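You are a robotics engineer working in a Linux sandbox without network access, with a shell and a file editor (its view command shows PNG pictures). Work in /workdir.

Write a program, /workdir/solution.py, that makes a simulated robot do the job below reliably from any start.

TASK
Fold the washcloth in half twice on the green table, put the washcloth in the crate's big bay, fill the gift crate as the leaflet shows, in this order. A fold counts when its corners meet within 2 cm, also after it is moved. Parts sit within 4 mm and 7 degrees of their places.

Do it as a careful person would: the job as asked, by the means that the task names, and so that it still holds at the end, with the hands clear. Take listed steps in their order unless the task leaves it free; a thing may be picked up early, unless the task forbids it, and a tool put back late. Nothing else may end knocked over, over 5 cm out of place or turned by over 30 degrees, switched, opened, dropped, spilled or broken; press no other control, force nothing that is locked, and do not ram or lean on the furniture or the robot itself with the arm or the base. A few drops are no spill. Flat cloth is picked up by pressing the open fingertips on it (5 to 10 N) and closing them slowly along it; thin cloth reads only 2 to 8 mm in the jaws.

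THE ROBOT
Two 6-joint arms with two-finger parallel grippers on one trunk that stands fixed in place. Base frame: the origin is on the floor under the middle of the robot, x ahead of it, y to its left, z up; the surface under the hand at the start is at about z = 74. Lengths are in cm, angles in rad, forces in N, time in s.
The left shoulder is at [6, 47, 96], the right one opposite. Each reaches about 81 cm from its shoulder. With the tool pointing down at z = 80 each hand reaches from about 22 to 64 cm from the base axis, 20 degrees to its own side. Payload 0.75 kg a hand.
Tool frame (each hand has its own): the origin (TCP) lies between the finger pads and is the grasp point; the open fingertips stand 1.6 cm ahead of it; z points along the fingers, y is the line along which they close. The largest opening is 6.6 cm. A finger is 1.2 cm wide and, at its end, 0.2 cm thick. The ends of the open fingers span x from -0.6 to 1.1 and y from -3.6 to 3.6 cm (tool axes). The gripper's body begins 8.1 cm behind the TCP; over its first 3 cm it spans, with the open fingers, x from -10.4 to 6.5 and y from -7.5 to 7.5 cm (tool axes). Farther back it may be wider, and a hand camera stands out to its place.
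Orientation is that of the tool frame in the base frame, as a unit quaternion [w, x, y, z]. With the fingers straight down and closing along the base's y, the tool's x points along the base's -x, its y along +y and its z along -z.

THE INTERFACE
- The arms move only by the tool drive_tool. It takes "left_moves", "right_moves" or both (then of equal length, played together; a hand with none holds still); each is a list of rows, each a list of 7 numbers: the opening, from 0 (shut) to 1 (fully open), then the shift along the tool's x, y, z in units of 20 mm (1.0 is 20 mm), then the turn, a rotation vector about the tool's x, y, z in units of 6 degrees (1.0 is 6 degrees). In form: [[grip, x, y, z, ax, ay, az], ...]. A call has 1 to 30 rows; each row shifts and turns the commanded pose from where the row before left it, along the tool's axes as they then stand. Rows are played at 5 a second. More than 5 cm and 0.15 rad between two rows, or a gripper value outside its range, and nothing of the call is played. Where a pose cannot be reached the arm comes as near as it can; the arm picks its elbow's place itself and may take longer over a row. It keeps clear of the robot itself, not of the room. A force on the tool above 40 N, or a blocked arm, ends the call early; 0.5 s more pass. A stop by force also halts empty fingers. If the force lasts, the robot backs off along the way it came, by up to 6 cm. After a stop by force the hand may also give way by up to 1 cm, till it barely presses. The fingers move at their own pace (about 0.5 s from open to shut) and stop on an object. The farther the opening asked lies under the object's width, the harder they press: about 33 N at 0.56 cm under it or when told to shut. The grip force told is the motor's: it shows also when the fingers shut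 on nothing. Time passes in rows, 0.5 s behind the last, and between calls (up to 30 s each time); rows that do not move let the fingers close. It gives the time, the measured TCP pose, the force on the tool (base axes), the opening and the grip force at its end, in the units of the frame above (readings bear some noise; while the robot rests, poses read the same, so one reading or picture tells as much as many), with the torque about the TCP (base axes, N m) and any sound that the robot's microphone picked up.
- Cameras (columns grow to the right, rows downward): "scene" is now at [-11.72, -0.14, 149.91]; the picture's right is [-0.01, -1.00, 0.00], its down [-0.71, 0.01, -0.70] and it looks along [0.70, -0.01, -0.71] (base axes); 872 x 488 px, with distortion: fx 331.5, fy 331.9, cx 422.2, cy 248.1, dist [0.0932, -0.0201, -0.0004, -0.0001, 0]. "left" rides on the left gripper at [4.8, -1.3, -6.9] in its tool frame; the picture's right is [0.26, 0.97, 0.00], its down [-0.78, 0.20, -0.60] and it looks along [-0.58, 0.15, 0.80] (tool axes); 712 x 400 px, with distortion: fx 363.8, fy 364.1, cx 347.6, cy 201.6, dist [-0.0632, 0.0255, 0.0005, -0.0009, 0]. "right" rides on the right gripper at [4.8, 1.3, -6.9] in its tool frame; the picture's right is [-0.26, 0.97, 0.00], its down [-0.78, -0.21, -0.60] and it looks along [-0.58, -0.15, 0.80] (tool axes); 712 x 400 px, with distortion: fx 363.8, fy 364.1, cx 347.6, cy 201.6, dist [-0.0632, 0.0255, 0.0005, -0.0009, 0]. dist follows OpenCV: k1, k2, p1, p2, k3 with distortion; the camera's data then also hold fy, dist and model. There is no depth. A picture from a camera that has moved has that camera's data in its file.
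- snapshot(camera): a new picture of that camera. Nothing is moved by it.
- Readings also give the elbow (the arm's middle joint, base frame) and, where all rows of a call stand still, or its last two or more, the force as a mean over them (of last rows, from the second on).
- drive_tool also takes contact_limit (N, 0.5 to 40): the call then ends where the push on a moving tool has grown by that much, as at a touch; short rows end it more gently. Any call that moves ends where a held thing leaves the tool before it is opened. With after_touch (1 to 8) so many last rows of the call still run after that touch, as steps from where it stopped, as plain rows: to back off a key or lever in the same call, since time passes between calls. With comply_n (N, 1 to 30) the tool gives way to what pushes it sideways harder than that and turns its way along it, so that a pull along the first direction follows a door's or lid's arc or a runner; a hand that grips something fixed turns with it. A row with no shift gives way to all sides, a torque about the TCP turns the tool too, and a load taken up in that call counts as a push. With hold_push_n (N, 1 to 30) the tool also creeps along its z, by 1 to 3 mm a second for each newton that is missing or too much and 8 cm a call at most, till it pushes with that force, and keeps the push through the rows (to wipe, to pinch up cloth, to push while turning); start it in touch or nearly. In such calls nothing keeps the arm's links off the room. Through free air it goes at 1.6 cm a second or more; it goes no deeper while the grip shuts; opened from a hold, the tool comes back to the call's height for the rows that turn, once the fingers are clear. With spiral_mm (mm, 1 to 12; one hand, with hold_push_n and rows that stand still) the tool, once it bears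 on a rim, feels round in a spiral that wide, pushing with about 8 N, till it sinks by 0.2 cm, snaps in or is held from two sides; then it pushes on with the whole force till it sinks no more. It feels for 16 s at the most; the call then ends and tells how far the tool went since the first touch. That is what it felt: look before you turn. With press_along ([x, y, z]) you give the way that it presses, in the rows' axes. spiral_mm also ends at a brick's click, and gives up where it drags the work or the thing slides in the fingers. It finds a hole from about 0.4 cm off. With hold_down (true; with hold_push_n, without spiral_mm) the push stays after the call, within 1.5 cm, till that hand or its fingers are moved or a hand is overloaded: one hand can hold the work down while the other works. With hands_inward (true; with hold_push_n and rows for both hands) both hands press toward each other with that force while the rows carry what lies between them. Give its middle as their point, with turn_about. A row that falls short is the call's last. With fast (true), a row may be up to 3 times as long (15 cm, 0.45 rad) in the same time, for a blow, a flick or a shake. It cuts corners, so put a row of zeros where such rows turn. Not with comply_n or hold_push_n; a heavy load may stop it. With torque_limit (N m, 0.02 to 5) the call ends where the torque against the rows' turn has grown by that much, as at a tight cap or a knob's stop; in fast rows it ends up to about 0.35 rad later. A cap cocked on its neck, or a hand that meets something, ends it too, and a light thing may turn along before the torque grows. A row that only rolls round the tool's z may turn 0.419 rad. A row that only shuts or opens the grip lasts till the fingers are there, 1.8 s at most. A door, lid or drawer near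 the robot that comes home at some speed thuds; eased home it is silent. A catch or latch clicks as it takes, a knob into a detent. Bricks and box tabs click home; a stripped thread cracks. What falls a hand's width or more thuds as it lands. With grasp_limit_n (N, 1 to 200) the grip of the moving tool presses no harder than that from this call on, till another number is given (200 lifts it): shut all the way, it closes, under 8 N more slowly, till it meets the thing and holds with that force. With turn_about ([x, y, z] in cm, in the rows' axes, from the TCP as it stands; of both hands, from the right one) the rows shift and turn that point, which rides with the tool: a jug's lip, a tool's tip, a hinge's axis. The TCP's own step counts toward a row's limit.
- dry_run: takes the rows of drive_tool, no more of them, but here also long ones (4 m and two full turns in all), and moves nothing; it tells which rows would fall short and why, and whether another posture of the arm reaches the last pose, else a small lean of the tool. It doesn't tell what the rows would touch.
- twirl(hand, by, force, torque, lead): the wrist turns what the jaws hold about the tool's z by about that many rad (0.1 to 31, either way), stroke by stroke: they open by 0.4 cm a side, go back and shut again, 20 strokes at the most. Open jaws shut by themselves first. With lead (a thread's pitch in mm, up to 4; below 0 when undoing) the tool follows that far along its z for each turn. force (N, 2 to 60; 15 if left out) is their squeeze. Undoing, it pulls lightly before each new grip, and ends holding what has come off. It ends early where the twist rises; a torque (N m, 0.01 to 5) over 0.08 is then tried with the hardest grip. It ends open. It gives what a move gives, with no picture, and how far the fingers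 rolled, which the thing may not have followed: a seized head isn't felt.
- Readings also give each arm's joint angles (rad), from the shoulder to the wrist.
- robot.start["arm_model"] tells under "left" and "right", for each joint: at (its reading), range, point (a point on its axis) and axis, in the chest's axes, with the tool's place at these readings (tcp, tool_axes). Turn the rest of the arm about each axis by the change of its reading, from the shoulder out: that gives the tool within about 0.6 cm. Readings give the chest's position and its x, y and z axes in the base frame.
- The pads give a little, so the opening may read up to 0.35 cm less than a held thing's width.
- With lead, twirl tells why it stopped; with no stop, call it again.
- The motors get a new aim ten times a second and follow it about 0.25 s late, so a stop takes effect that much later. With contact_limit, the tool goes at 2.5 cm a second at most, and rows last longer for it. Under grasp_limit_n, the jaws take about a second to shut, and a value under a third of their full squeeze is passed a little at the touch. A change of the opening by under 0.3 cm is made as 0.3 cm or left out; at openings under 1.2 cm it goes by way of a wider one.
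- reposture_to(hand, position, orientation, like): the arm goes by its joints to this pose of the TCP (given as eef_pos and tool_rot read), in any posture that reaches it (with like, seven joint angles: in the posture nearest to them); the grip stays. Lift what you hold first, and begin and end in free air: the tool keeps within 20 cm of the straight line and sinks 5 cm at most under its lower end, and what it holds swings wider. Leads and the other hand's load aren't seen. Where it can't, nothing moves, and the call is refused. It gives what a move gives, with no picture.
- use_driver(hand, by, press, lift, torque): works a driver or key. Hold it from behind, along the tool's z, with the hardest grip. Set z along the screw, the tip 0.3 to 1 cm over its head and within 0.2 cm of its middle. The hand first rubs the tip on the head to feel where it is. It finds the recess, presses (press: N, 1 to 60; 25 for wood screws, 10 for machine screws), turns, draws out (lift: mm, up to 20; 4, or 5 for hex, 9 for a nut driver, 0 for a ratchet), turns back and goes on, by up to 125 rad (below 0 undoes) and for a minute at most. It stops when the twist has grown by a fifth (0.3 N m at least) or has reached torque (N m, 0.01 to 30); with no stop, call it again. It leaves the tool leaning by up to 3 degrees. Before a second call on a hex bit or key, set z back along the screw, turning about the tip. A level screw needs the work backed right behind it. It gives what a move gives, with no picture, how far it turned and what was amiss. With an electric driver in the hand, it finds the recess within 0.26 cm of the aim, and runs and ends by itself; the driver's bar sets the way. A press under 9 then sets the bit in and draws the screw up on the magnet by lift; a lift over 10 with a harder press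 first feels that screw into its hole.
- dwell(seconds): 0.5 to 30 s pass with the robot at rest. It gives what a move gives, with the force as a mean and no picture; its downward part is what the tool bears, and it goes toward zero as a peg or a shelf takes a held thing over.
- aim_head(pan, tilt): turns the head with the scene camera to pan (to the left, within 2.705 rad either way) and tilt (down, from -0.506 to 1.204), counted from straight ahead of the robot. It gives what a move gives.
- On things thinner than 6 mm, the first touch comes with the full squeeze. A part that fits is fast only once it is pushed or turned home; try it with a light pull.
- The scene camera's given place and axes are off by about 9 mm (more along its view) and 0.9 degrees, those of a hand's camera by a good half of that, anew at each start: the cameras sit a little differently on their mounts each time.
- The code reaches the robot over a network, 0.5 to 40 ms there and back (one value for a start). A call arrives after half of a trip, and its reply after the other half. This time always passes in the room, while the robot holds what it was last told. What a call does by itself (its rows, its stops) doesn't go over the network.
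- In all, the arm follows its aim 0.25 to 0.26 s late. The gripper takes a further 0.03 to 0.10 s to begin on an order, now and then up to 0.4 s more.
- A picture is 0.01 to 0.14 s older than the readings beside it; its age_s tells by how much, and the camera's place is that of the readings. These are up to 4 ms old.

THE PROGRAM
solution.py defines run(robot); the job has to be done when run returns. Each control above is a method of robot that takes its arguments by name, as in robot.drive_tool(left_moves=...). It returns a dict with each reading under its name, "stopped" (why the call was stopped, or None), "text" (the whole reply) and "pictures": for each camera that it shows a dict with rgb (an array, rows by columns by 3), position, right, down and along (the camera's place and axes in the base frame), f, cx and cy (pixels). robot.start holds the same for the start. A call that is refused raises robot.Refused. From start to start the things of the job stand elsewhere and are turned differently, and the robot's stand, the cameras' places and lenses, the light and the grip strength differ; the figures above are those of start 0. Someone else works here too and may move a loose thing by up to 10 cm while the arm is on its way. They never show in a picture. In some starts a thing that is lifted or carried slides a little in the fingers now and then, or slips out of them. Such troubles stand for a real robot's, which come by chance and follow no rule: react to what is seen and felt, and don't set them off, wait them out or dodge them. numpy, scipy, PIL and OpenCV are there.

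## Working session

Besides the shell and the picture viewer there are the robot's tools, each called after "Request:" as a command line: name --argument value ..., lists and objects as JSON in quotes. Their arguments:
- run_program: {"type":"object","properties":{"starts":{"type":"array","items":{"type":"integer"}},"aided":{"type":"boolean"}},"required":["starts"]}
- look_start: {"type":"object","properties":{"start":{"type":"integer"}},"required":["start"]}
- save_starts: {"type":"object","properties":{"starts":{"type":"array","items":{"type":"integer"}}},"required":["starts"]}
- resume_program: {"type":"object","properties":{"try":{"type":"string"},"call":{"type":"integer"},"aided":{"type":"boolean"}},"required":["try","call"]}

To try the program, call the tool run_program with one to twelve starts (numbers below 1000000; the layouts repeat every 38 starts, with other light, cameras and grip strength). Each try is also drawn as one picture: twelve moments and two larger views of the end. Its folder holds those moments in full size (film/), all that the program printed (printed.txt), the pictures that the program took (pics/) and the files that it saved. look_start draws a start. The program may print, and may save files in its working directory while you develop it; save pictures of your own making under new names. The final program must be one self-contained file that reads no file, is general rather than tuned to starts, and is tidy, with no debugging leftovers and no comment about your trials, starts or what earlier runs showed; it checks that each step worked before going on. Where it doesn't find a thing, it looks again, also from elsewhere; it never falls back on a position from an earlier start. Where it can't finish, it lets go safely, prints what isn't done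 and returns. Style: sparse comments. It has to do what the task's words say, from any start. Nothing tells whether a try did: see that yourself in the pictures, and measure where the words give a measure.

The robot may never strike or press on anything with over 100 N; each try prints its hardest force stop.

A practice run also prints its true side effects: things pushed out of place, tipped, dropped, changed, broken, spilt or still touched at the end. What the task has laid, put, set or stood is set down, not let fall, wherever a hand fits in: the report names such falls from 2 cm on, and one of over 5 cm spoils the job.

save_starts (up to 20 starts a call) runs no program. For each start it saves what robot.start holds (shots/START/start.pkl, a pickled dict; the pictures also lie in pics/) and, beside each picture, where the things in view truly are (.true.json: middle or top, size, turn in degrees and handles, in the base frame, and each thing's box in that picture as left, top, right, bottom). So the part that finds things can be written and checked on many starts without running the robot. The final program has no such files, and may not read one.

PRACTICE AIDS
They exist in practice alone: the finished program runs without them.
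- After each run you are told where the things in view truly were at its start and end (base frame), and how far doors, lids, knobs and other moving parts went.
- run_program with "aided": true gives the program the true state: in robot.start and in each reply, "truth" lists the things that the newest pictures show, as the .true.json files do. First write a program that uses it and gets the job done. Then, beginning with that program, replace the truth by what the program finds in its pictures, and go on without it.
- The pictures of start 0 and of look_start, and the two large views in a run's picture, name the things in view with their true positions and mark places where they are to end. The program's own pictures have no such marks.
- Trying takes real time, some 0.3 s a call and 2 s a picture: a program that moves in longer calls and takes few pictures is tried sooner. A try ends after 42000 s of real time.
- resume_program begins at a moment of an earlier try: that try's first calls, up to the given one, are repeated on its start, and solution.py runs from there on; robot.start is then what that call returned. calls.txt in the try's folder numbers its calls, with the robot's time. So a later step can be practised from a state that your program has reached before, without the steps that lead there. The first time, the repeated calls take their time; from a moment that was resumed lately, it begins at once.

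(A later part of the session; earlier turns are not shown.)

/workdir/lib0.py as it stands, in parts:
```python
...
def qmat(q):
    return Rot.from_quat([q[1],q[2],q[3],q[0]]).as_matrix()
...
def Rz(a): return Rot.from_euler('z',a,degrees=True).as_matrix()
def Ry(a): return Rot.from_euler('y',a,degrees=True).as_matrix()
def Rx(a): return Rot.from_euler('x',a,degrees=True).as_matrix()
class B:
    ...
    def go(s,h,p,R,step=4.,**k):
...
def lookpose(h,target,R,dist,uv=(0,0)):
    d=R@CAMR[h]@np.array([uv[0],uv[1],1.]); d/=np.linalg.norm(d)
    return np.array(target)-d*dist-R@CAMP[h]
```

```bash
cd /workdir; ls runs/006_start0; head -c 2500 runs/006_start0/printed.txt; cat > kin.py <<'EOF'
import numpy as np
from scipy.spatial.transform import Rotation as Rot
class Kin:
    def __init__(s,m,chest=np.array([0,0,96.])):
        s.idx=[0,1,3,4,5,6]
        s.at=np.array(m['at'])[s.idx]; s.pt=np.array(m['point'])[s.idx]+chest
        ax=np.array(m['axis'])[s.idx]; s.ax=ax/np.linalg.norm(ax,axis=1)[:,None]
        s.tcp=np.array(m['tcp'])+chest
        U,_,V=np.linalg.svd(np.array(m['tool_axes']).T); s.R=U@V
        s.rng=np.array(m['range'])[s.idx]
    def fk(s,q,jac=False):
        R=np.eye(3); t=np.zeros(3); A=[];P=[]
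        for i in range(6):
            A.append(R@s.ax[i]); P.append(R@s.pt[i]+t)
            Ri=Rot.from_rotvec(s.ax[i]*(q[i]-s.at[i])).as_matrix()
            t=t+R@(s.pt[i]-Ri@s.pt[i]); R=R@Ri
        p=R@s.tcp+t
        if jac:
            A=np.array(A);P=np.array(P)
            return p,R@s.R,np.vstack([np.cross(A,p-P).T,A.T]),P
        return p,R@s.R
    def ik(s,p,R,q):
        q=np.array(q,float)
        for _ in range(30):
            pp,RR,J,_=s.fk(q,True)
            e=np.r_[p-pp,Rot.from_matrix(R@RR.T).as_rotvec()]
            q+=np.linalg.solve(J,e)
            if np.abs(e).max()<1e-7: break
        return q
EOF
python3 - <<'EOF'
import pickle,numpy as np
from kin import *
from lib0 import qmat
np.set_printoptions(precision=3,suppress=True,linewidth=200)
st=pickle.load(open('shots/0/start.pkl','rb'))
for h in ('left','right'):
    k=Kin(st['arm_model'][h]); p,R,J,P=k.fk(np.zeros(6),True); print(h,p,R,P,J[3:].T,sep='\n')
log=pickle.load(open('runs/006_start0/log.pkl','rb'))
for i,(tag,r,p,R) in enumerate(log):
    q=np.array(r['right_joint angles'])[k.idx]
    qc=k.ik(p,R,q)
    if i%2==0: print(tag,p,np.array(r['right_eef_pos'])-p,'fk',k.fk(q)[0]-r['right_eef_pos'],'dq',np.round((q-qc)*1000).astype(int))
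EOF
```

```text
calls.txt
film
film.png
log.pkl
pics
printed.txt
solution.py
{'stopped': None, 'text': 'every row is in reach', 'every row is in reach': '', 'pictures': {}}
{'stopped': None, 'text': 'right hand would fall short: row 1 (row 1: the arm is stretched; short by 34.2 cm and 0.0 rad; no clear posture reaches the last pose from here)', 'right hand would fall short': 'row 1 (row 1: the arm is stretched; short by 34.2 cm and 0.0 rad; no clear posture reaches the last pose from here)', 'pictures': {}}
go right [ 38. -38.  92.] err [-0.77 -0.67 -0.12] [-1.15  0.69  0.11] None [-3.8, -0.9, -1.0] []
every row is in reach
go right [ 38.15 -38.    92.  ] err [-0.63 -0.59 -0.26] [-1.15  0.69  0.  ] None [-3.7, -1.8, -0.6] []
go right [ 38.3 -38.   92. ] err [-0.58 -0.53 -0.27] [-1.15  0.57  0.  ] None [-3.5, -1.1, 0.5] []
go right [ 38.45 -38.    92.  ] err [-0.54 -0.49 -0.34] [-1.15  0.57  0.  ] None [-2.9, -0.9, 0.2] []
go right [ 38.6 -38.   92. ] err [-0.55 -0.46 -0.3 ] [-1.15  0.46  0.  ] None [-3.5, -0.1, -0.7] []
go right [ 38.75 -38.    92.  ] err [-0.53 -0.41 -0.33] [-1.15  0.46  0.  ] None [-3.2, -0.6, -0.5] []
go right [ 38.9 -38.   92. ] err [-0.4  -0.33 -0.35] [-1.15  0.34  0.  ] None [-4.1, -1.5, -1.2] []
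go right [ 39.05 -38.    92.  ] err [-0.39 -0.28 -0.37] [-1.15  0.34  0.  ] None [-3.6, -1.5, -1.2] []
go right [ 39.2 -38.   92. ] err [-0.31 -0.21 -0.29] [-1.15  0.23  0.  ] None [-3.9, -0.9, -1.1] []
go right [ 39.35 -38.    92.  ] err [-0.41 -0.24 -0.38] [-1.15  0.46  0.  ] None [-3.6, -0.1, 0.4] []
go right [ 39.5 -38.   92. ] err [-0.34 -0.24 -0.33] [-1.15  0.34 -0.11] None [-4.2, -0.3, -0.6] []
go right [ 39.35 -38.    92.  ] err [-0.17 -0.24 -0.32] [-1.15  0.23 -0.11] None [-2.1, -0.6, -1.2] []
go right [ 39.2 -38.   92. ] err [-0.02 -0.24 -0.31] [-1.15  0.23 -0.11] None [0.5, 0.3, 0.8] []
go right [ 39.05 -38.    92.  ] err [ 0.12 -0.24 -0.31] [-1.15  0.34 -0.11] None [1.8, 0.1, 0.3] []
go right [ 38.9 -38.   92. ] err [ 0.26 -0.23 -0.32] [-1.15  0.34  0.  ] None [3.8, -0.5, -0.2] []
go right [ 38.75 -38.    92.  ] err [ 0.19 -0.29 -0.49] [-1.26  0.57  0.  ] None [3.6, 0.3, 1.0] []
go right [ 38.6 -38.   92. ] err [ 0.08 -0.36 -0.57] [-1.15  0.8   0.  ] None [4.8, 1.0, 0.3] []
go right [ 38.45 -38.    92.  ] err [ 0.17 -0.38 -0.63] [-1.15  0.92  0.  ] None [4.9, 0.0, 0.7] []
go right [ 38.3 -38.   92. ] err [ 0.18 -0.41 -0.6 ] [-1.26  0.92  0.  ] None [4.8, 1.5, -1.1] []
go right [ 38.15 -38.    92.  ] err [ 0.03 -0.29 -0.56] [-1.26  0.92  0.  ] None [4.5, 1.8, -0.3] []
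go right [ 38. -38.  92.] err [ 0.13 -left
[ 11.951  47.002 175.966]
[[ 1.     0.001 -0.001]
 [-0.001  1.    -0.   ]
 [ 0.001  0.     1.   ]]
[[  6.     47.     91.19 ]
 [  6.     47.     96.   ]
 [ 11.959  46.999 125.998]
 [ 11.954  46.999 145.995]
 [ 11.957  46.999 155.994]
 [ 11.955  46.999 166.465]]
[[ 0.  0. -1.]
 [ 0.  1.  0.]
 [ 0.  1.  0.]
 [ 0. -0. -1.]
 [ 0.  1. -0.]
 [ 0.  0. -1.]]
right
[ 11.937 -46.997 175.974]
[[ 1.    -0.001 -0.001]
 [ 0.001  1.    -0.   ]
 [ 0.001  0.     1.   ]]
[[  6.    -47.     91.2  ]
 [  6.    -47.     96.   ]
 [ 11.95  -47.    125.995]
 [ 11.948 -46.995 146.001]
 [ 11.945 -47.    155.996]
 [ 11.94  -47.002 166.47 ]]
[[ 0.  0.  1.]
 [ 0.  1.  0.]
 [ 0.  1.  0.]
 [ 0.  0.  1.]
 [ 0.  1.  0.]
 [ 0. -0.  1.]]
a [ 38. -38.  92.] [-0.77 -0.67 -0.12] fk [-0.035  0.024 -0.02 ] dq [ -3 -16  26 -17   7   3]
0 [ 38.3 -38.   92. ] [-0.58 -0.53 -0.27] fk [ 0.013 -0.003  0.02 ] dq [ -1  -8  19 -19   3   7]
0 [ 38.6 -38.   92. ] [-0.55 -0.46 -0.3 ] fk [-0.001  0.015 -0.025] dq [  2  -6  19 -19   1  10]
0 [ 38.9 -38.   92. ] [-0.4  -0.33 -0.35] fk [-0.003  0.01  -0.009] dq [  4  -2  16 -19  -4  12]
0 [ 39.2 -38.   92. ] [-0.31 -0.21 -0.29] fk [-0.025 -0.009 -0.045] dq [  6   0  12 -19  -2  14]
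0 [ 39.5 -38.   92. ] [-0.34 -0.24 -0.33] fk [-0.033 -0.049 -0.007] dq [  5  -1  15 -19  -2  15]
0 [ 39.2 -38.   92. ] [-0.02 -0.24 -0.31] fk [ 0.008 -0.032 -0.008] dq [  2   8   1 -19   0  12]
0 [ 38.9 -38.   92. ] [ 0.26 -0.23 -0.32] fk [0.015 0.026 0.036] dq [  2  16 -10 -19   2  10]
0 [ 38.6 -38.   92. ] [ 0.08 -0.36 -0.57] fk [-0.013  0.016  0.003] dq [  0  20  -5 -19   5  10]
0 [ 38.3 -38.   92. ] [ 0.18 -0.41 -0.6 ] fk [-0.01   0.012 -0.035] dq [ -3  24  -7 -19   3   7]
0 [ 38. -38.  92.] [ 0.13 -0.31 -0.52] fk [ 0.015 -0.005 -0.007] dq [  0  22  -7 -19   5   8]
0 [ 37.7 -38.   92. ] [ 0.13 -0.36 -0.48] fk [-0.016  0.021 -0.028] dq [  0  20  -6 -19   5   8]
0 [ 37.4 -38.   92. ] [ 0.06 -0.38 -0.55] fk [-0.029  0.001 -0.027] dq [ -1  20  -3 -19   4   6]
0 [ 37.1 -38.   92. ] [ 0.09 -0.31 -0.59] fk [0.008 0.033 0.006] dq [  1  22  -5 -19   2  10]
0 [ 36.8 -38.   92. ] [ 0.28 -0.25 -0.56] fk [-0.024 -0.034 -0.057] dq [  0  28 -10 -19   3  10]
0 [ 36.5 -38.   92. ] [ 0.19 -0.31 -0.49] fk [ 0.008 -0.012 -0.02 ] dq [ -1  23  -9 -19   5   9]
0 [ 36.8 -38.   92. ] [-0.12 -0.31 -0.49] fk [ 0.022 -0.011  0.012] dq [  2  14   2 -19   3  12]
0 [ 37.1 -38.   92. ] [-0.39 -0.31 -0.47] fk [-0.008 -0.011 -0.008] dq [  4   5  12 -19   1  15]
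0 [ 37.4 -38.   92. ] [-0.31 -0.25 -0.23] fk [ 0.013 -0.021 -0.032] dq [  5  -1  11 -19  -1  15]
0 [ 37.7 -38.   92. ] [-0.37 -0.24 -0.38] fk [-0.012 -0.002  0.036] dq [  7  -1  14 -19  -2  16]
0 [ 38. -38.  92.] [-0.3  -0.29 -0.27] fk [ 0.004  0.023 -0.027] dq [  5   0  12 -19  -2  13]
1 [ 38.  -37.7  92. ] [-0.26 -0.47 -0.33] fk [-0.05   0.036 -0.04 ] dq [  0   0  14 -19  -2   8]
1 [ 38.  -37.4  92. ] [-0.34 -0.46 -0.36] fk [-0.003  0.06  -0.023] dq [  2   0  15 -19  -3  10]
1 [ 38.  -37.1  92. ] [-0.35 -0.51 -0.34] fk [ 0.026 -0.012  0.009] dq [ -2  -3  16 -19  -4   8]
1 [ 38.  -36.8  92. ] [-0.3  -0.39 -0.29] fk [-0.037  0.014 -0.008] dq [  3  -3  15 -19  -2  11]
1 [ 38.  -36.5  92. ] [-0.29 -0.35 -0.29] fk [-0.019 -0.037 -0.009] dq [  2  -1  13 -19  -1  12]
1 [ 38.  -36.8  92. ] [-0.23 -0.15 -0.28] fk [-0.004  0.052  0.033] dq [ 10   1   8 -19   0  19]
1 [ 38.  -37.1  92. ] [-0.1  -0.25 -0.28] fk [-0.004  0.004 -0.033] dq [  4   6   4 -19   0  13]
1 [ 38.  -37.4  92. ] [-0.05 -0.2  -0.28] fk [ 0.013  0.03  -0.033] dq [  6   9   1 -19   1  15]
1 [ 38.  -37.7  92. ] [-0.02 -0.07 -0.32] fk [-0.018 -0.009  0.021] dq [  8   9   0 -19   2  18]
1 [ 38. -38.  92.] [ 0.04 -0.16 -0.34] fk [-0.003 -0.012  0.014] dq [  5  12  -2 -19   2  15]
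1 [ 38.  -38.3  92. ] [ 0.02 -0.11 -0.43] fk [-0.015 -0.012 -0.001] dq [  7  14  -1 -19   1  17]
1 [ 38.  -38.6  92. ] [ 0.07 -0.11 -0.45] fk [0.003 0.032 0.019] dq [  7  17  -4 -19   1  16]
1 [ 38.  -38.9  92. ] [ 0.08 -0.1  -0.49] fk [-0.033  0.007 -0.019] dq [  7  19  -4 -19   2  17]
1 [ 38.  -39.2  92. ] [ 0.03 -0.14 -0.57] fk [ 0.008 -0.029 -0.044] dq [  5  21  -3 -19   1  15]
1 [ 38.  -39.5  92. ] [ 0.05 -0.21 -0.61] fk [0.005 0.006 0.01 ] dq [  4  21  -3 -19   1  14]
1 [ 38.  -39.2  92. ] [-0.01 -0.33 -0.61] fk [-0.005 -0.022 -0.016] dq [  0  19   0 -19   1  10]
1 [ 38.  -38.9  92. ] [-0.13 -0.31 -0.61] fk [ 0.031  0.009 -0.016] dq [  2  17   3 -19   0  11]
1 [ 38.  -38.6  92. ] [-0.14 -0.43 -0.6 ] fk [-0.005  0.055  0.04 ] dq [  0  13   6 -19  -1   8]
1 [ 38.  -38.3  92. ] [-0.2  -0.48 -0.58] fk [-0.002  0.028  0.02 ] dq [ -1  10   9 -19  -1   8]
1 [ 38. -38.  92.] [-0.28 -0.41 -0.57] fk [-0.006 -0.025  0.01 ] dq [  0   8  12 -19  -2  10]
2 [ 38.  -38.   92.3] [-0.37 -0.35 -0.82] fk [-0.052  0.012 -0.011] dq [  4  12  16 -19  -5  11]
2 [ 38.  -38.   92.6] [-0.35 -0.34 -0.91] fk [-0.052  0.005 -0.034] dq [  4  17  15 -19  -4  11]
2 [ 38.  -38.   92.9] [-0.34 -0.33 -1.04] fk [-0.021  0.006  0.016] dq [  4  20  13 -19  -4  11]
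2 [ 38.  -38.   93.2] [-0.32 -0.34 -1.06] fk [-0.003  0.025  0.029] dq [  4  21  13 -19  -5  11]
2 [ 38.  -38.   93.5] [-0.29 -0.32 -1.  ] fk [ 0.006  0.014 -0.016] dq [  4  22  11 -19  -3  11]
2 [ 38.  -38.   93.2] [-0.18 -0.3  -0.6 ] fk [-0.021  0.018 -0.053] dq [  4  16   5 -19   3  11]
2 [ 38.  -38.   92.9] [-0.03 -0.24 -0.34] fk [-0.011  0.005  0.05 ] dq [  4   9  -1 -19   5  11]
2 [ 38.  -38.   92.6] [ 0.07 -0.21 -0.02] fk [-0.009  0.006  0.002] dq [  4   5  -5 -19   8  11]
2 [ 38.  -38.   92.3] [ 0.12 -0.19  0.04] fk [-0.022 -0.002 -0.013] dq [  4   2  -4 -19   4  11]
2 [ 38. -38.  92.] [ 0.08 -0.2   0.15] fk [-0.004  0.004  0.017] dq [  4  -2  -3 -19   5  11]
2 [ 38.  -38.   91.7] [ 0.12 -0.18  0.12] fk [-0.042 -0.014 -0.019] dq [  4   0  -4 -19   5  11]
2 [ 38.  -38.   91.4] [-0.06 -0.24  0.13] fk [ 0.012  0.012 -0.06 ] dq [  4  -3   1 -19   5  11]
2 [ 38.  -38.   91.1] [ 0.05 -0.21  0.11] fk [-0.062 -0.005 -0.011] dq [  4  -3   0 -19   5  11]
2 [ 38.  -38.   90.8] [ 0.09 -0.23  0.13] fk [-0.029  0.037 -0.016] dq [  4  -1  -3 -19   6  11]
2 [ 38.  -38.   90.5] [ 0.01 -0.21  0.04] fk [0.001 0.005 0.026] dq [  4  -1  -1 -19   5  11]
2 [ 38.  -38.   90.8] [-0.06 -0.24 -0.29] fk [-0.016  0.009 -0.01 ] dq [  4   6   4 -19  -1  11]
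2 [ 38.  -38.   91.1] [-0.26 -0.31 -0.57] fk [-0.008  0.023 -0.027] dq [  4  11   9 -19  -1  11]
2 [ 38.  -38.   91.4] [-0.24 -0.3  -0.76] fk [-0.027  0.012 -0.033] dq [  4  16  10 -19  -4  11]
2 [ 38.  -38.   91.7] [-0.35 -0.31 -0.98] fk [ 0.037 -0.029  0.008] dq [  4  19  13 -21  -8  11]
2 [ 38. -38.  92.] [-0.37 -0.34 -1.  ] fk [ 0.038 -0.008  0.013] dq [  4  21  12 -21  -4  11]
dwell [ 38. -38.  92.] [-0.26 -0.3  -0.85] fk [-0.001 -0.028  0.007] dq [  4  19   9 -21  -2  11]
```

```bash
cd /workdir
python3 - <<'EOF'
import cv2,numpy as np,pickle
from lib0 import *
np.set_printoptions(precision=3,suppress=True,linewidth=200)
tiles=[]
for s in range(8):
    d=pickle.load(open(f'shots/{s}/start.pkl','rb'))
    for h in('left','right'):
        p=d['pictures'][h]; R=qmat(d[h+'_tool_rot'])
        Rc=np.array([p['right'],p['down'],p['along']]).T
        print(s,h,R.T@(p['position']-d[h+'_eef_pos']),(R.T@Rc)[:,2],(R.T@Rc)[:,0],p['f'],p['fy'],p['cx'],p['cy'],p['dist'],p['rgb'].shape)
        if s<6: tiles.append(cv2.resize(cv2.cvtColor(p['rgb'],cv2.COLOR_RGB2BGR),None,fx=.58,fy=.58,interpolation=cv2.INTER_AREA))
cv2.imwrite('tmp/m.png',np.vstack([np.hstack(tiles[i*4:i*4+4]) for i in range(3)]))
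EOF
```

```text
0 left [ 4.673 -1.291 -7.012] [-0.578  0.153  0.802] [ 0.255  0.967 -0.   ] 363.8 364.1 347.6 201.6 [-0.063  0.025  0.001 -0.001  0.   ] (400, 712, 3)
0 right [ 4.827  1.267 -7.029] [-0.578 -0.153  0.802] [-0.256  0.967  0.   ] 363.8 364.1 347.6 201.6 [-0.063  0.025  0.001 -0.001  0.   ] (400, 712, 3)
1 left [ 4.715 -1.204 -6.977] [-0.577  0.153  0.802] [ 0.257  0.966 -0.   ] 363.8 364.1 347.6 201.6 [-0.063  0.025  0.001 -0.001  0.   ] (400, 712, 3)
1 right [ 4.723  1.234 -7.053] [-0.577 -0.153  0.802] [-0.256  0.967  0.   ] 363.8 364.1 347.6 201.6 [-0.063  0.025  0.001 -0.001  0.   ] (400, 712, 3)
2 left [ 4.841 -1.277 -7.003] [-0.576  0.152  0.804] [ 0.255  0.967 -0.   ] 363.8 364.1 347.6 201.6 [-0.063  0.025  0.001 -0.001  0.   ] (400, 712, 3)
2 right [ 4.932  1.327 -6.863] [-0.576 -0.154  0.803] [-0.257  0.966  0.001] 363.8 364.1 347.6 201.6 [-0.063  0.025  0.001 -0.001  0.   ] (400, 712, 3)
3 left [ 4.617 -1.277 -6.904] [-0.576  0.154  0.803] [0.259 0.966 0.   ] 363.8 364.1 347.6 201.6 [-0.063  0.025  0.001 -0.001  0.   ] (400, 712, 3)
3 right [ 4.808  1.226 -7.009] [-0.578 -0.151  0.802] [-0.254  0.967 -0.   ] 363.8 364.1 347.6 201.6 [-0.063  0.025  0.001 -0.001  0.   ] (400, 712, 3)
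4 left [ 4.791 -1.167 -7.021] [-0.575  0.153  0.804] [ 0.256  0.967 -0.001] 363.8 364.1 347.6 201.6 [-0.063  0.025  0.001 -0.001  0.   ] (400, 712, 3)
4 right [ 4.722  1.239 -7.037] [-0.576 -0.152  0.803] [-0.255  0.967 -0.   ] 363.8 364.1 347.6 201.6 [-0.063  0.025  0.001 -0.001  0.   ] (400, 712, 3)
5 left [ 4.82  -1.176 -6.986] [-0.576  0.152  0.803] [ 0.255  0.967 -0.001] 363.8 364.1 347.6 201.6 [-0.063  0.025  0.001 -0.001  0.   ] (400, 712, 3)
5 right [ 4.749  1.268 -7.016] [-0.577 -0.153  0.802] [-0.256  0.967  0.   ] 363.8 364.1 347.6 201.6 [-0.063  0.025  0.001 -0.001  0.   ] (400, 712, 3)
6 left [ 4.71  -1.285 -6.958] [-0.575  0.152  0.804] [ 0.255  0.967 -0.   ] 363.8 364.1 347.6 201.6 [-0.063  0.025  0.001 -0.001  0.   ] (400, 712, 3)
6 right [ 4.81   1.243 -7.033] [-0.576 -0.154  0.803] [-0.257  0.966  0.001] 363.8 364.1 347.6 201.6 [-0.063  0.025  0.001 -0.001  0.   ] (400, 712, 3)
7 left [ 4.861 -1.317 -7.003] [-0.576  0.153  0.803] [0.259 0.966 0.002] 363.8 364.1 347.6 201.6 [-0.063  0.025  0.001 -0.001  0.   ] (400, 712, 3)
7 right [ 4.772  1.297 -7.021] [-0.577 -0.153  0.802] [-0.254  0.967  0.001] 363.8 364.1 347.6 201.6 [-0.063  0.025  0.001 -0.001  0.   ] (400, 712, 3)
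```

View /workdir/tmp/m.png

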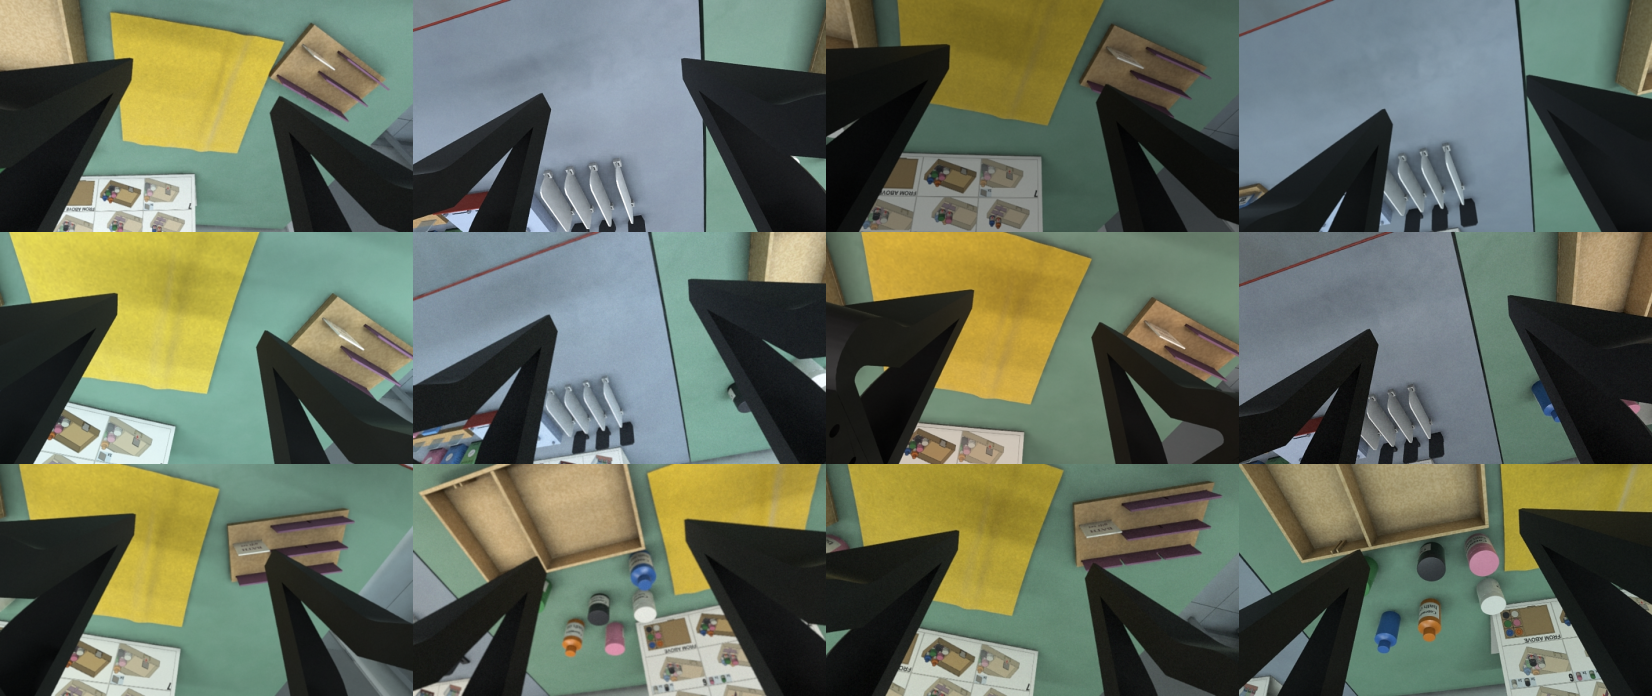

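```bash
cd /workdir; mkdir -p src; cat > src/a_base.py <<'EOF'
import numpy as np
import cv2
from scipy.spatial.transform import Rotation

TABLE = 74.0
DOWN = np.diag([-1.0, 1.0, -1.0])
SIDE = {"left": 1.0, "right": -1.0}
X, Y, Z = np.eye(3)


def vec(*v):
    return np.array(v, float)


def unit(v):
    return v / (np.linalg.norm(v, axis=-1, keepdims=True) + 1e-12)


def rexp(v):
    return cv2.Rodrigues(np.asarray(v, float))[0]


def rlog(R):
    return Rotation.from_matrix(R).as_rotvec()


def rx(deg):
    return rexp(X * np.radians(deg))


def ry(deg):
    return rexp(Y * np.radians(deg))


def rz(deg):
    return rexp(Z * np.radians(deg))


def pose(p=(0, 0, 0), R=np.eye(3)):
    T = np.eye(4)
    T[:3, :3], T[:3, 3] = R, p
    return T


def inv(T):
    return pose(-T[:3, :3].T @ T[:3, 3], T[:3, :3].T)


def apply(T, P):
    return np.asarray(P, float) @ T[:3, :3].T + T[:3, 3]


def twist(v):
    return pose(v[:3], rexp(v[3:]))


def untwist(T):
    return np.r_[T[:3, 3], rlog(T[:3, :3])]


def shifted(T, d):
    return pose(T[:3, 3] + d, T[:3, :3])


def blend(A, B, t):
    R = A[:3, :3] @ rexp(t * rlog(A[:3, :3].T @ B[:3, :3]))
    return pose(A[:3, 3] + t * (B[:3, 3] - A[:3, 3]), R)
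EOF
cat > kin.py <<'EOF'
from src.a_base import *
UPPER, BEND, FORE, HAND = 30.585, 0.1960, 30.0, 19.97
LOW = vec(-3.054, -1.815, 0.035, -3.054, -1.833, -3.054)
HIGH = vec(3.054, 1.222, 3.107, 3.054, 2.199, 3.054)
def frames(hand,q):
    s=-SIDE[hand]
    T=pose((6,47*SIDE[hand],96),rexp(Z*s*q[0])); out=[T]
    for p,a in (((0,0,0),Y*q[1]),((5.955,0,30),Y*q[2]),((0,0,20),Z*s*q[3]),((0,0,10),Y*q[4]),((0,0,10.47),Z*s*q[5]),((0,0,9.5),Z*0)):
        T=T@pose(p,rexp(a)); out.append(T)
    return out
def fk(hand,q): return frames(hand,q)[-1]
def ik(hand,T):
    s=-SIDE[hand]
    w=T[:3,3]-HAND*T[:3,2]-vec(6,47*SIDE[hand],96)
    r,d=np.hypot(w[0],w[1]),np.linalg.norm(w)
    c=(d*d-UPPER**2-FORE**2)/(2*UPPER*FORE)
    if abs(c)>=1: return None
    e=np.arccos(c); a=np.arctan2(r,w[2])-np.arctan2(FORE*np.sin(e),UPPER+FORE*c)
    phi=np.arctan2(w[1],w[0])
    W=(rexp(Z*phi)@rexp(Y*(a+e))).T@T[:3,:3]
    return vec(s*phi,a-BEND,e+BEND,s*np.arctan2(W[1,2],W[0,2]),np.arccos(np.clip(W[2,2],-1,1)),s*np.arctan2(W[2,1],-W[2,0]))
def ok(hand,T):
    q=ik(hand,T)
    return q is not None and (q>LOW+.1).all() and (q<HIGH-.1).all() and q[2]>.45 and q[4]>.3 and abs(q[3])<1.6
EOF
cat > build0.sh <<'EOF'
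#!/bin/bash
# exploratory build: base + kin + lib0 + given main
(cat src/a_base.py; grep -v '^from src' kin.py; cat lib0.py; cat $1) > solution.py
EOF
chmod +x build0.sh
cat > m_cal.py <<'EOF'
def run(robot):
    import builtins
    b=B(robot); log=[]
    def snap(h,tag):
        p=robot.snapshot(camera=h)['pictures'][h]
        p=dict(p); p['rgb']=cv2.imencode('.png',p['rgb'])[1]
        log.append((tag,h,{k:v for k,v in b.last.items() if k not in('pictures','text','truth')},p))
    C=[t for t in robot.start['truth']['things'] if 'big bay' in t['name']][0]['top'] if isinstance(robot.start['truth'],dict) else [t for t in robot.start['truth'] if 'big bay' in t['name']][0]['top']
    C=np.array([C[0],C[1]-6.7,77])
    b.go('left',[32,12,100],DOWN); b.go('right',[30,-55,100],DOWN)
    for g in (1,.66,.33,0.05,0):
        b.last=robot.drive_tool(left_moves=[[g,0,0,0,0,0,0]]*3,right_moves=[[g,0,0,0,0,0,0]]*3)
        snap('left','f'); snap('right','f')
    b.last=robot.drive_tool(left_moves=[[1,0,0,0,0,0,0]]*3,right_moves=[[1,0,0,0,0,0,0]]*3)
    b.go('left',[30,40,105],DOWN)
    snap('scene','s')
    rng=np.random.default_rng(1); n=0
    while n<28:
        R=Rz(rng.uniform(-60,130))@Ry(rng.uniform(-25,35))@Rx(rng.uniform(-25,25))@DOWN
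        p=lookpose('right',C+[rng.uniform(-4,4),rng.uniform(-8,8),0],R,rng.uniform(24,40),(0,-.25))
        T0=pose(*b.cmd['right']); T=pose(p,R)
        if p[2]<92 or p[0]<20 or p[1]>0 or (p[0]>50 and p[1]>-25) or not all(ok('right',blend(T0,T,t)) for t in np.linspace(0,1,12)): continue
        b.go('right',p,R); snap('right','c'); n+=1
    b.go('right',[30,-20,100],DOWN)
    R=Rz(-90)@Ry(-45)@DOWN
    b.go('left',[30,22,98],R); snap('left','g')
    b.go('right',[30,-20,100],Rz(90)@DOWN); snap('left','g')
    pickle.dump((C,log),open('log.pkl','wb'))
    print('\n'*30)
EOF
./build0.sh m_cal.py; python3 -c "
from kin import *
import pickle
d=pickle.load(open('shots/0/start.pkl','rb'))
for h in SIDE:
    q=np.delete(d[h+'_joint angles'],2); print(fk(h,q)[:3,3],d[h+'_eef_pos'],ik(h,fk(h,q))-q)
"
```

```text
[ 28.34560877   5.48658902 104.03391002] [28.31, 5.5, 104.09] [ 0.00000000e+00 -3.79599787e-05  2.36615037e-05 -3.24196588e-17
  1.42984750e-05  0.00000000e+00]
[ 28.76338987 -75.05022327  97.08188672] [28.82, -75.01, 97.09] [ 2.22044605e-16 -4.74302454e-05  3.66372606e-05  5.71438407e-09
  1.07929633e-05 -2.23294943e-08]
```

Request:
run_program --starts '[0,2,5]' --aided true

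```text
start 0: the program ran to its end; ended at 100 s after 81 calls; force stops 0; side effects: none; picture: runs/007_start0/film.png
truly, at the start (base frame, cm): washcloth middle [48.6, 6.9, 74.4], its own corners [[33.4, 21.1, 74.3], [34.1, -8.1, 74.3], [63.3, -7.2, 74.4], [63.1, 21.8, 74.3]], 98% lying open; green table top [65.5, -3.0, 74.0], turned -90.0 degrees; crate's big bay top [38.3, -23.3, 74.6], turned -90.0 degrees; long divider middle [42.2, 31.2, 76.5], turned -108.0 degrees; short divider middle [38.9, 35.6, 76.5], turned -108.0 degrees; short divider middle [34.6, 37.0, 76.5], turned -108.0 degrees; gift card middle [33.6, 26.4, 77.2], turned -108.0 degrees; bath oil bottle middle [68.2, -17.7, 78.9], turned -158.0 degrees; bath foam bottle middle [60.2, -37.6, 78.9], turned 52.0 degrees; bath salt jar middle [54.5, -25.8, 77.7], turned -105.0 degrees; body scrub jar middle [79.8, -38.2, 77.7], turned 30.0 degrees; body butter jar middle [56.4, -52.3, 77.2], turned 41.0 degrees; clay mask jar middle [55.2, -18.2, 77.2], turned -180.0 degrees; lane divider middle [61.0, -80.5, 76.9], turned -90.0 degrees; lane divider middle [61.0, -85.5, 76.9], turned -90.0 degrees; divider rack middle [37.9, 32.6, 74.7], turned -108.0 degrees
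truly, at the end (base frame, cm): washcloth middle [48.6, 6.9, 74.4], its own corners [[33.4, 21.1, 74.3], [34.1, -8.1, 74.3], [63.3, -7.2, 74.4], [63.1, 21.8, 74.3]], 98% lying open; green table top [65.5, -3.0, 74.0], turned -90.0 degrees; crate's big bay top [38.3, -23.3, 74.6], turned -90.0 degrees; long divider middle [42.2, 31.2, 76.5], turned -108.0 degrees; short divider middle [38.9, 35.6, 76.5], turned -108.0 degrees; short divider middle [34.6, 37.0, 76.5], turned -108.0 degrees; gift card middle [33.6, 26.4, 77.2], turned -108.0 degrees; bath oil bottle middle [68.2, -17.7, 78.9], turned -158.0 degrees; bath foam bottle middle [60.2, -37.6, 78.9], turned 52.0 degrees; bath salt jar middle [54.5, -25.8, 77.7], turned -105.0 degrees; body scrub jar middle [79.8, -38.2, 77.7], turned 30.0 degrees; body butter jar middle [56.4, -52.3, 77.2], turned 41.0 degrees; clay mask jar middle [55.2, -18.2, 77.2], turned -180.0 degrees; divider rack middle [37.9, 32.6, 74.7], turned -108.0 degrees; gift crate middle [38.0, -30.0, 76.6], turned -90.0 degrees
5 -0.57] [-1.49  0.04  0.38] None [-3.2, -2.3, -2.7] []
go right [ 35.14 -43.43 101.06] err [-0.16 -0.02 -0.25] [-1.03  0.03  0.02] None [-2.5, 0.1, -1.4] []
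go right [ 41.93 -38.3  105.39] err [-0.06 -0.26 -0.41] [-1.17  0.3   0.14] None [-3.6, -0.4, -2.7] []
go right [ 26.28 -23.09  94.94] err [ 0.02 -0.31 -0.4 ] [-0.82  0.05 -0.29] None [-0.4, 0.1, 2.3] []
go right [ 26.63 -23.84  92.23] err [ 0.05 -0.17 -0.21] [-0.75 -0.27 -0.54] None [0.3, 0.4, 1.4] []
go right [ 38.94 -39.02 100.06] err [-0.38  0.11 -0.48] [-1.33  0.05 -0.14] None [-3.1, -0.3, -1.0] []
go right [ 37.64 -36.18 105.97] err [ 0.08 -0.02 -0.71] [-1.45  1.18 -0.29] None [3.1, 2.2, 0.1] []
go right [ 37.06 -21.71  95.76] err [-0.4  -0.49 -0.58] [-1.32  0.17  0.39] None [-3.8, -3.4, -1.0] []
go right [ 41.52 -44.03  93.  ] err [-0.39 -0.24 -0.02] [-1.14  0.05  0.02] None [-5.1, 1.0, -0.3] []
go right [ 27.24 -43.78  95.92] err [ 0.14 -0.11 -0.1 ] [-0.87  0.38  0.23] None [1.4, 0.9, 0.4] []
go right [ 41.21 -23.42  99.29] err [-0.17 -0.39 -0.65] [-1.31 -0.    0.15] None [-5.1, -3.7, -1.6] []
go right [ 40.86 -29.56  95.56] err [ 0.08 -0.21 -1.05] [-1.53  1.19 -0.46] None [6.1, 4.0, 0.1] []
go right [ 37.3  -48.94 100.47] err [ 0.19 -0.07 -0.25] [-0.85  0.63  0.02] None [3.6, -0.2, 0.3] []
go right [ 29.93 -38.59  95.64] err [ 0.03 -0.29 -0.29] [-0.9   0.26  0.17] None [3.2, -0.4, 1.8] []
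go right [ 41.13 -30.03  98.32] err [-0.23 -0.27 -0.46] [-0.91  0.15  0.15] None [-4.4, -3.7, -1.8] []
go right [ 31.05 -20.22  97.73] err [ 0.01 -0.02 -0.76] [-0.99 -0.07  0.22] None [-0.4, 1.7, 0.1] []
go right [ 43.64 -24.46 107.02] err [-0.11  0.2  -0.66] [-1.27  0.11 -0.11] None [-4.8, -4.1, -2.9] []
go right [ 30.14 -35.61  92.99] err [ 0.08 -0.06 -0.34] [-1.51  0.55 -0.  ] None [2.5, 2.9, 0.7] []
go right [ 39.28 -25.14  94.61] err [-0.15 -0.33 -0.56] [-1.52 -0.25  0.36] None [-4.8, -2.9, -0.8] []
go right [ 40.42 -47.17 102.15] err [-0.39 -0.17 -0.75] [-1.04  1.03 -0.16] None [0.2, -0.3, -2.4] []
go right [ 35.07 -18.91 104.99] err [-0.12 -0.14 -0.73] [-1.68  0.    0.2 ] None [-3.4, -3.4, -1.6] []
go right [ 34.64 -31.61 107.76] err [ 0.39  0.35 -0.65] [-1.2   0.19 -0.04] None [3.6, 2.3, 1.1] []
go right [ 30. -20. 100.] err [ 0.06 -0.1  -0.69] [-1.38  0.34  0.23] None [2.5, 2.1, 1.8] []
go left [30. 22. 98.] err [-0.08  0.19  0.24] [-0.44 -0.3   0.12] None [-0.1, 0.6, 0.5] []
go right [ 30. -20. 100.] err [ 0.06 -0.11 -0.76] [-1.54 -0.08 -0.49] None [1.9, 1.9, 0.8] []

start 2: the program ran to its end; ended at 100 s after 81 calls; force stops 0; side effects: none; picture: runs/007_start2/film.png
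truly, at the start (base frame, cm): washcloth middle [45.5, -4.0, 74.4], its own corners [[30.4, 10.4, 74.3], [30.9, -19.0, 74.3], [60.1, -18.3, 74.4], [60.2, 10.7, 74.3]], 100% lying open; green table top [65.5, -13.0, 74.0], turned -90.0 degrees; crate's big bay top [38.3, -33.3, 74.6], turned -90.0 degrees; long divider middle [49.1, 30.9, 76.5], turned -106.0 degrees; short divider middle [45.7, 35.2, 76.5], turned -106.0 degrees; short divider middle [41.3, 36.4, 76.5], turned -106.0 degrees; gift card middle [40.7, 25.8, 77.2], turned -106.0 degrees; bath oil bottle middle [53.6, -57.1, 78.9], turned -97.0 degrees; bath foam bottle middle [53.4, -24.8, 78.9], turned -158.0 degrees; bath salt jar middle [78.4, -44.5, 77.7], turned -5.0 degrees; body scrub jar middle [53.7, -37.0, 77.7], turned -8.0 degrees; body butter jar middle [64.5, -42.5, 77.2], turned 81.0 degrees; clay mask jar middle [68.6, -57.8, 77.2], turned 36.0 degrees; divider rack middle [44.8, 32.1, 74.7], turned -106.0 degrees
truly, at the end (base frame, cm): washcloth middle [45.5, -4.0, 74.4], its own corners [[30.4, 10.4, 74.3], [30.9, -19.0, 74.3], [60.1, -18.3, 74.4], [60.2, 10.7, 74.3]], 100% lying open; green table top [65.5, -13.0, 74.0], turned -90.0 degrees; crate's big bay top [38.3, -33.3, 74.6], turned -90.0 degrees; long divider middle [49.1, 30.9, 76.5], turned -106.0 degrees; short divider middle [45.7, 35.2, 76.5], turned -106.0 degrees; short divider middle [41.3, 36.4, 76.5], turned -106.0 degrees; gift card middle [40.7, 25.8, 77.2], turned -106.0 degrees; bath oil bottle middle [53.6, -57.1, 78.9], turned -97.0 degrees; bath foam bottle middle [53.4, -24.8, 78.9], turned -158.0 degrees; bath salt jar middle [78.4, -44.5, 77.7], turned -5.0 degrees; body scrub jar middle [53.7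, -37.0, 77.7], turned -8.0 degrees; body butter jar middle [64.5, -42.5, 77.2], turned 81.0 degrees; clay mask jar middle [68.6, -57.8, 77.2], turned 36.0 degrees; divider rack middle [44.8, 32.1, 74.7], turned -106.0 degrees; gift crate middle [38.0, -40.0, 76.6], turned -90.0 degrees
 [-1.49  0.04  0.38] None [-2.6, -1.6, -1.2] []
go right [ 35.14 -53.43 101.06] err [-0.29  0.05 -0.34] [-0.5   0.22 -0.24] None [-3.2, 0.6, -0.4] []
go right [ 41.93 -48.3  105.39] err [-0.25 -0.2  -0.19] [-0.96  0.27 -0.04] None [-4.0, 1.2, -2.0] []
go right [ 26.28 -33.09  94.94] err [-0.1  -0.15 -0.57] [-1.32  0.73 -0.19] None [1.6, 1.7, 0.5] []
go right [ 26.63 -33.84  92.23] err [-0.05 -0.34 -0.16] [-0.88 -0.16 -0.45] None [-0.5, -0.8, 1.9] []
go right [ 38.94 -49.02 100.06] err [-0.57 -0.09 -0.42] [-0.82  0.05  0.04] None [-3.1, 1.1, -1.6] []
go right [ 37.64 -46.18 105.97] err [ 0.11 -0.1  -0.59] [-0.89  1.19 -0.56] None [4.6, 0.6, 1.9] []
go right [ 37.06 -31.71  95.76] err [-0.26 -0.3  -0.22] [-0.85  0.63  0.16] None [-3.2, -3.1, -0.4] []
go right [ 41.52 -54.03  93.  ] err [-0.24 -0.21 -0.24] [-1.2   0.39 -0.08] None [-3.8, -0.3, -0.2] []
go right [ 27.24 -53.78  95.92] err [ 0.08 -0.01  0.08] [-0.47  0.51  0.69] None [1.7, -1.7, 0.9] []
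go right [ 41.21 -33.42  99.29] err [-0.07 -0.45 -0.45] [-1.12  0.17  0.13] None [-4.3, -1.1, -2.1] []
go right [ 40.86 -39.56  95.56] err [-0.03 -0.12 -0.93] [-1.17  1.25 -0.27] None [3.4, 2.2, -0.1] []
go right [ 37.3  -58.94 100.47] err [-0.32 -0.25 -0.54] [-1.2   0.45 -0.27] None [-2.6, 0.8, -0.4] []
go right [ 29.93 -48.59  95.64] err [-0.05 -0.04 -0.18] [-0.75  0.66  0.08] None [3.3, -0.5, 0.5] []
go right [ 41.13 -40.03  98.32] err [-0.1  -0.14 -0.36] [-0.91  0.15  0.15] None [-4.3, -0.7, -1.3] []
go right [ 31.05 -30.22  97.73] err [ 0.06 -0.03 -0.69] [-1.29  0.78  0.2 ] None [2.8, 2.0, -0.5] []
go right [ 43.64 -34.46 107.02] err [-0.2   0.1  -0.55] [-1.09  0.38 -0.28] None [-3.8, -2.6, -2.3] []
go right [ 30.14 -45.61  92.99] err [-0.01 -0.16 -0.12] [-0.96  0.73  0.33] None [3.1, 0.6, -0.3] []
go right [ 39.28 -35.14  94.61] err [ 0.02 -0.48 -0.16] [-1.35  0.06  0.51] None [-2.2, -1.9, -0.8] []
go right [ 40.42 -57.17 102.15] err [-0.22  0.06 -0.45] [-0.9   0.32 -0.35] None [-3.3, 0.2, -1.0] []
go right [ 35.07 -28.91 104.99] err [-0.19 -0.22 -0.61] [-1.41  0.16  0.06] None [-2.9, -1.8, -1.9] []
go right [ 34.64 -41.61 107.76] err [ 0.19  0.29 -0.49] [-0.99  0.68 -0.37] None [2.9, 1.5, 1.0] []
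go right [ 30. -20. 100.] err [-0.19 -0.17 -0.4 ] [-1.26  0.23  0.23] None [0.3, -0.7, 1.6] []
go left [30. 22. 98.] err [-0.22  0.06  0.13] [-0.41  0.03  0.07] None [-1.6, 1.4, -0.5] []
go right [ 30. -20. 100.] err [-0.04 -0.16 -0.63] [-1.38  0.08 -0.32] None [1.4, -0.2, -0.3] []

start 5: the program ran to its end; ended at 100 s after 81 calls; force stops 0; side effects: none; picture: runs/007_start5/film.png
truly, at the start (base frame, cm): washcloth middle [46.5, 0.1, 74.4], its own corners [[31.6, 14.8, 74.3], [31.6, -14.6, 74.3], [60.8, -14.4, 74.4], [61.4, 14.6, 74.3]], 99% lying open; green table top [65.5, -8.0, 74.0], turned -90.0 degrees; crate's big bay top [38.3, -28.3, 74.6], turned -90.0 degrees; long divider middle [40.1, 31.7, 76.5], turned -64.0 degrees; short divider middle [34.6, 32.6, 76.5], turned -64.0 degrees; short divider middle [30.6, 30.7, 76.5], turned -64.0 degrees; gift card middle [37.2, 22.3, 77.2], turned -64.0 degrees; bath oil bottle middle [67.8, -32.3, 78.9], turned -82.0 degrees; bath foam bottle middle [69.7, -42.9, 78.9], turned 36.0 degrees; bath salt jar middle [53.9, -19.5, 77.7], turned -65.0 degrees; body scrub jar middle [54.1, -43.2, 77.7], turned 61.0 degrees; body butter jar middle [64.9, -18.2, 77.2], turned -180.0 degrees; clay mask jar middle [53.9, -28.8, 77.2], turned -22.0 degrees; divider rack middle [36.0, 29.8, 74.7], turned -64.0 degrees; gift crate middle [38.0, -35.0, 76.6], turned -90.0 degrees
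truly, at the end (base frame, cm): washcloth middle [46.5, 0.1, 74.4], its own corners [[31.6, 14.8, 74.3], [31.6, -14.6, 74.3], [60.8, -14.4, 74.4], [61.4, 14.6, 74.3]], 99% lying open; green table top [65.5, -8.0, 74.0], turned -90.0 degrees; crate's big bay top [38.3, -28.3, 74.6], turned -90.0 degrees; long divider middle [40.1, 31.7, 76.5], turned -64.0 degrees; short divider middle [34.6, 32.6, 76.5], turned -64.0 degrees; short divider middle [30.6, 30.7, 76.5], turned -64.0 degrees; gift card middle [37.2, 22.3, 77.2], turned -64.0 degrees; bath oil bottle middle [67.8, -32.3, 78.9], turned -82.0 degrees; bath foam bottle middle [69.7, -42.9, 78.9], turned 36.0 degrees; bath salt jar middle [53.9, -19.5, 77.7], turned -65.0 degrees; body scrub jar middle [54.1, -43.2, 77.7], turned 61.0 degrees; body butter jar middle [64.9, -18.2, 77.2], turned -180.0 degrees; clay mask jar middle [53.9, -28.8, 77.2], turned -22.0 degrees; divider rack middle [36.0, 29.8, 74.7], turned -64.0 degrees; gift crate middle [38.0, -35.0, 76.6], turned -90.0 degrees
3] err [-0.23 -0.1  -0.1 ] [-0.17 -0.35 -0.06] None [-3.1, -1.8, -2.3] []
go right [ 35.14 -48.43 101.06] err [-0.22  0.35 -0.1 ] [ 0.59 -0.11 -0.42] None [-3.8, 1.2, -2.1] []
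go right [ 41.93 -43.3  105.39] err [-0.29 -0.06  0.02] [ 0.26  0.26 -0.02] None [-4.0, 0.3, -2.3] []
go right [ 26.28 -28.09  94.94] err [-0.11  0.2   0.07] [ 0.05  0.04 -0.47] None [1.3, 2.3, 1.4] []
go right [ 26.63 -28.84  92.23] err [0.04 0.14 0.38] [ 0.52 -0.58 -0.51] None [0.6, 0.8, 2.1] []
go right [ 38.94 -44.02 100.06] err [-0.18  0.19 -0.26] [ 0.17 -0.23 -0.1 ] None [-2.6, -0.6, -0.6] []
go right [ 37.64 -41.18 105.97] err [ 0.16  0.03 -0.33] [ 0.44  0.68 -0.28] None [3.4, 0.6, 1.8] []
go right [ 37.06 -26.71  95.76] err [-0.26 -0.2   0.17] [ 0.44 -0.04  0.26] None [-2.1, -2.4, -1.8] []
go right [ 41.52 -49.03  93.  ] err [-0.13 -0.11  0.05] [ 0.21 -0.3  -0.09] None [-5.1, 0.6, -1.1] []
go right [ 27.24 -48.78  95.92] err [0.17 0.21 0.05] [ 0.7  -0.08  0.45] None [2.5, -0.9, 1.0] []
go right [ 41.21 -28.42  99.29] err [-0.18 -0.27  0.1 ] [ 0.19 -0.3   0.21] None [-3.8, -2.0, -0.8] []
go right [ 40.86 -34.56  95.56] err [ 0.03  0.06 -0.41] [-0.32  0.82 -0.48] None [5.5, 2.3, 0.1] []
go right [ 37.3  -53.94 100.47] err [-0.26  0.04 -0.31] [ 0.4   0.29 -0.1 ] None [-2.1, 0.8, -1.8] []
go right [ 29.93 -43.59  95.64] err [0.04 0.1  0.06] [0.73 0.02 0.02] None [2.5, 0.0, 1.6] []
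go right [ 41.13 -35.03  98.32] err [-0.12 -0.04  0.04] [ 0.65 -0.04 -0.11] None [-4.4, -1.5, -0.6] []
go right [ 31.05 -25.22  97.73] err [ 0.12  0.32 -0.22] [ 0.06  0.   -0.05] None [3.0, 2.2, -0.3] []
go right [ 43.64 -29.46 107.02] err [-0.1   0.1   0.06] [ 0.32 -0.02 -0.39] None [-4.2, -2.9, -1.9] []
go right [ 30.14 -40.61  92.99] err [0.05 0.3  0.12] [0.29 0.43 0.07] None [2.0, 2.4, 0.4] []
go right [ 39.28 -30.14  94.61] err [-0.22 -0.07 -0.03] [ 0.14 -0.28  0.56] None [-4.1, -3.1, -1.4] []
go right [ 40.42 -52.17 102.15] err [-0.19  0.1  -0.17] [ 0.17 -0.13 -0.35] None [-2.7, 1.4, -1.9] []
go right [ 35.07 -23.91 104.99] err [-0.11 -0.12 -0.01] [ 0.15 -0.2  -0.16] None [-4.2, -3.3, -2.3] []
go right [ 34.64 -36.61 107.76] err [ 0.22  0.44 -0.23] [ 0.29  0.08 -0.26] None [3.8, 2.0, 1.3] []
go right [ 30. -20. 100.] err [ 0.   -0.02  0.37] [ 0.46 -0.11  0.11] None [0.1, -0.8, 2.2] []
go left [30. 22. 98.] err [-0.15  0.17  0.14] [ 0.03 -0.41  0.08] None [-1.2, 1.2, -0.5] []
go right [ 30. -20. 100.] err [0.06 0.02 0.26] [ 0.16 -0.49 -0.4 ] None [-0.2, -0.8, 0.6] []
```

```bash
ls /workdir/runs
```

```text
002_start1
004_start0
005_start17
006_start0
007_start0
007_start2
007_start5
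```

```bash
cd /workdir
python3 - <<'EOF'
import cv2,numpy as np,pickle
C,log=pickle.load(open('runs/007_start0/log.pkl','rb'))
im=lambda e:cv2.cvtColor(cv2.imdecode(e[3]['rgb'],1),cv2.COLOR_RGB2BGR)
g=lambda a:(255*(a/255.)**.6).astype(np.uint8)
f=[e for e in log if e[0]=='f' and e[1]=='right']
print([e[2]['right_grip_width'] for e in f])
G=[e for e in log if e[0]=='g']
cv2.imwrite('tmp/m.png',g(np.vstack([np.hstack([im(f[0]),im(f[2])]),np.hstack([im(f[3]),im(f[4])]),np.hstack([im(G[0]),im(G[1])])])))
EOF
```

```text
[6.6, 4.39, 2.21, 0.39, 0.0]
```

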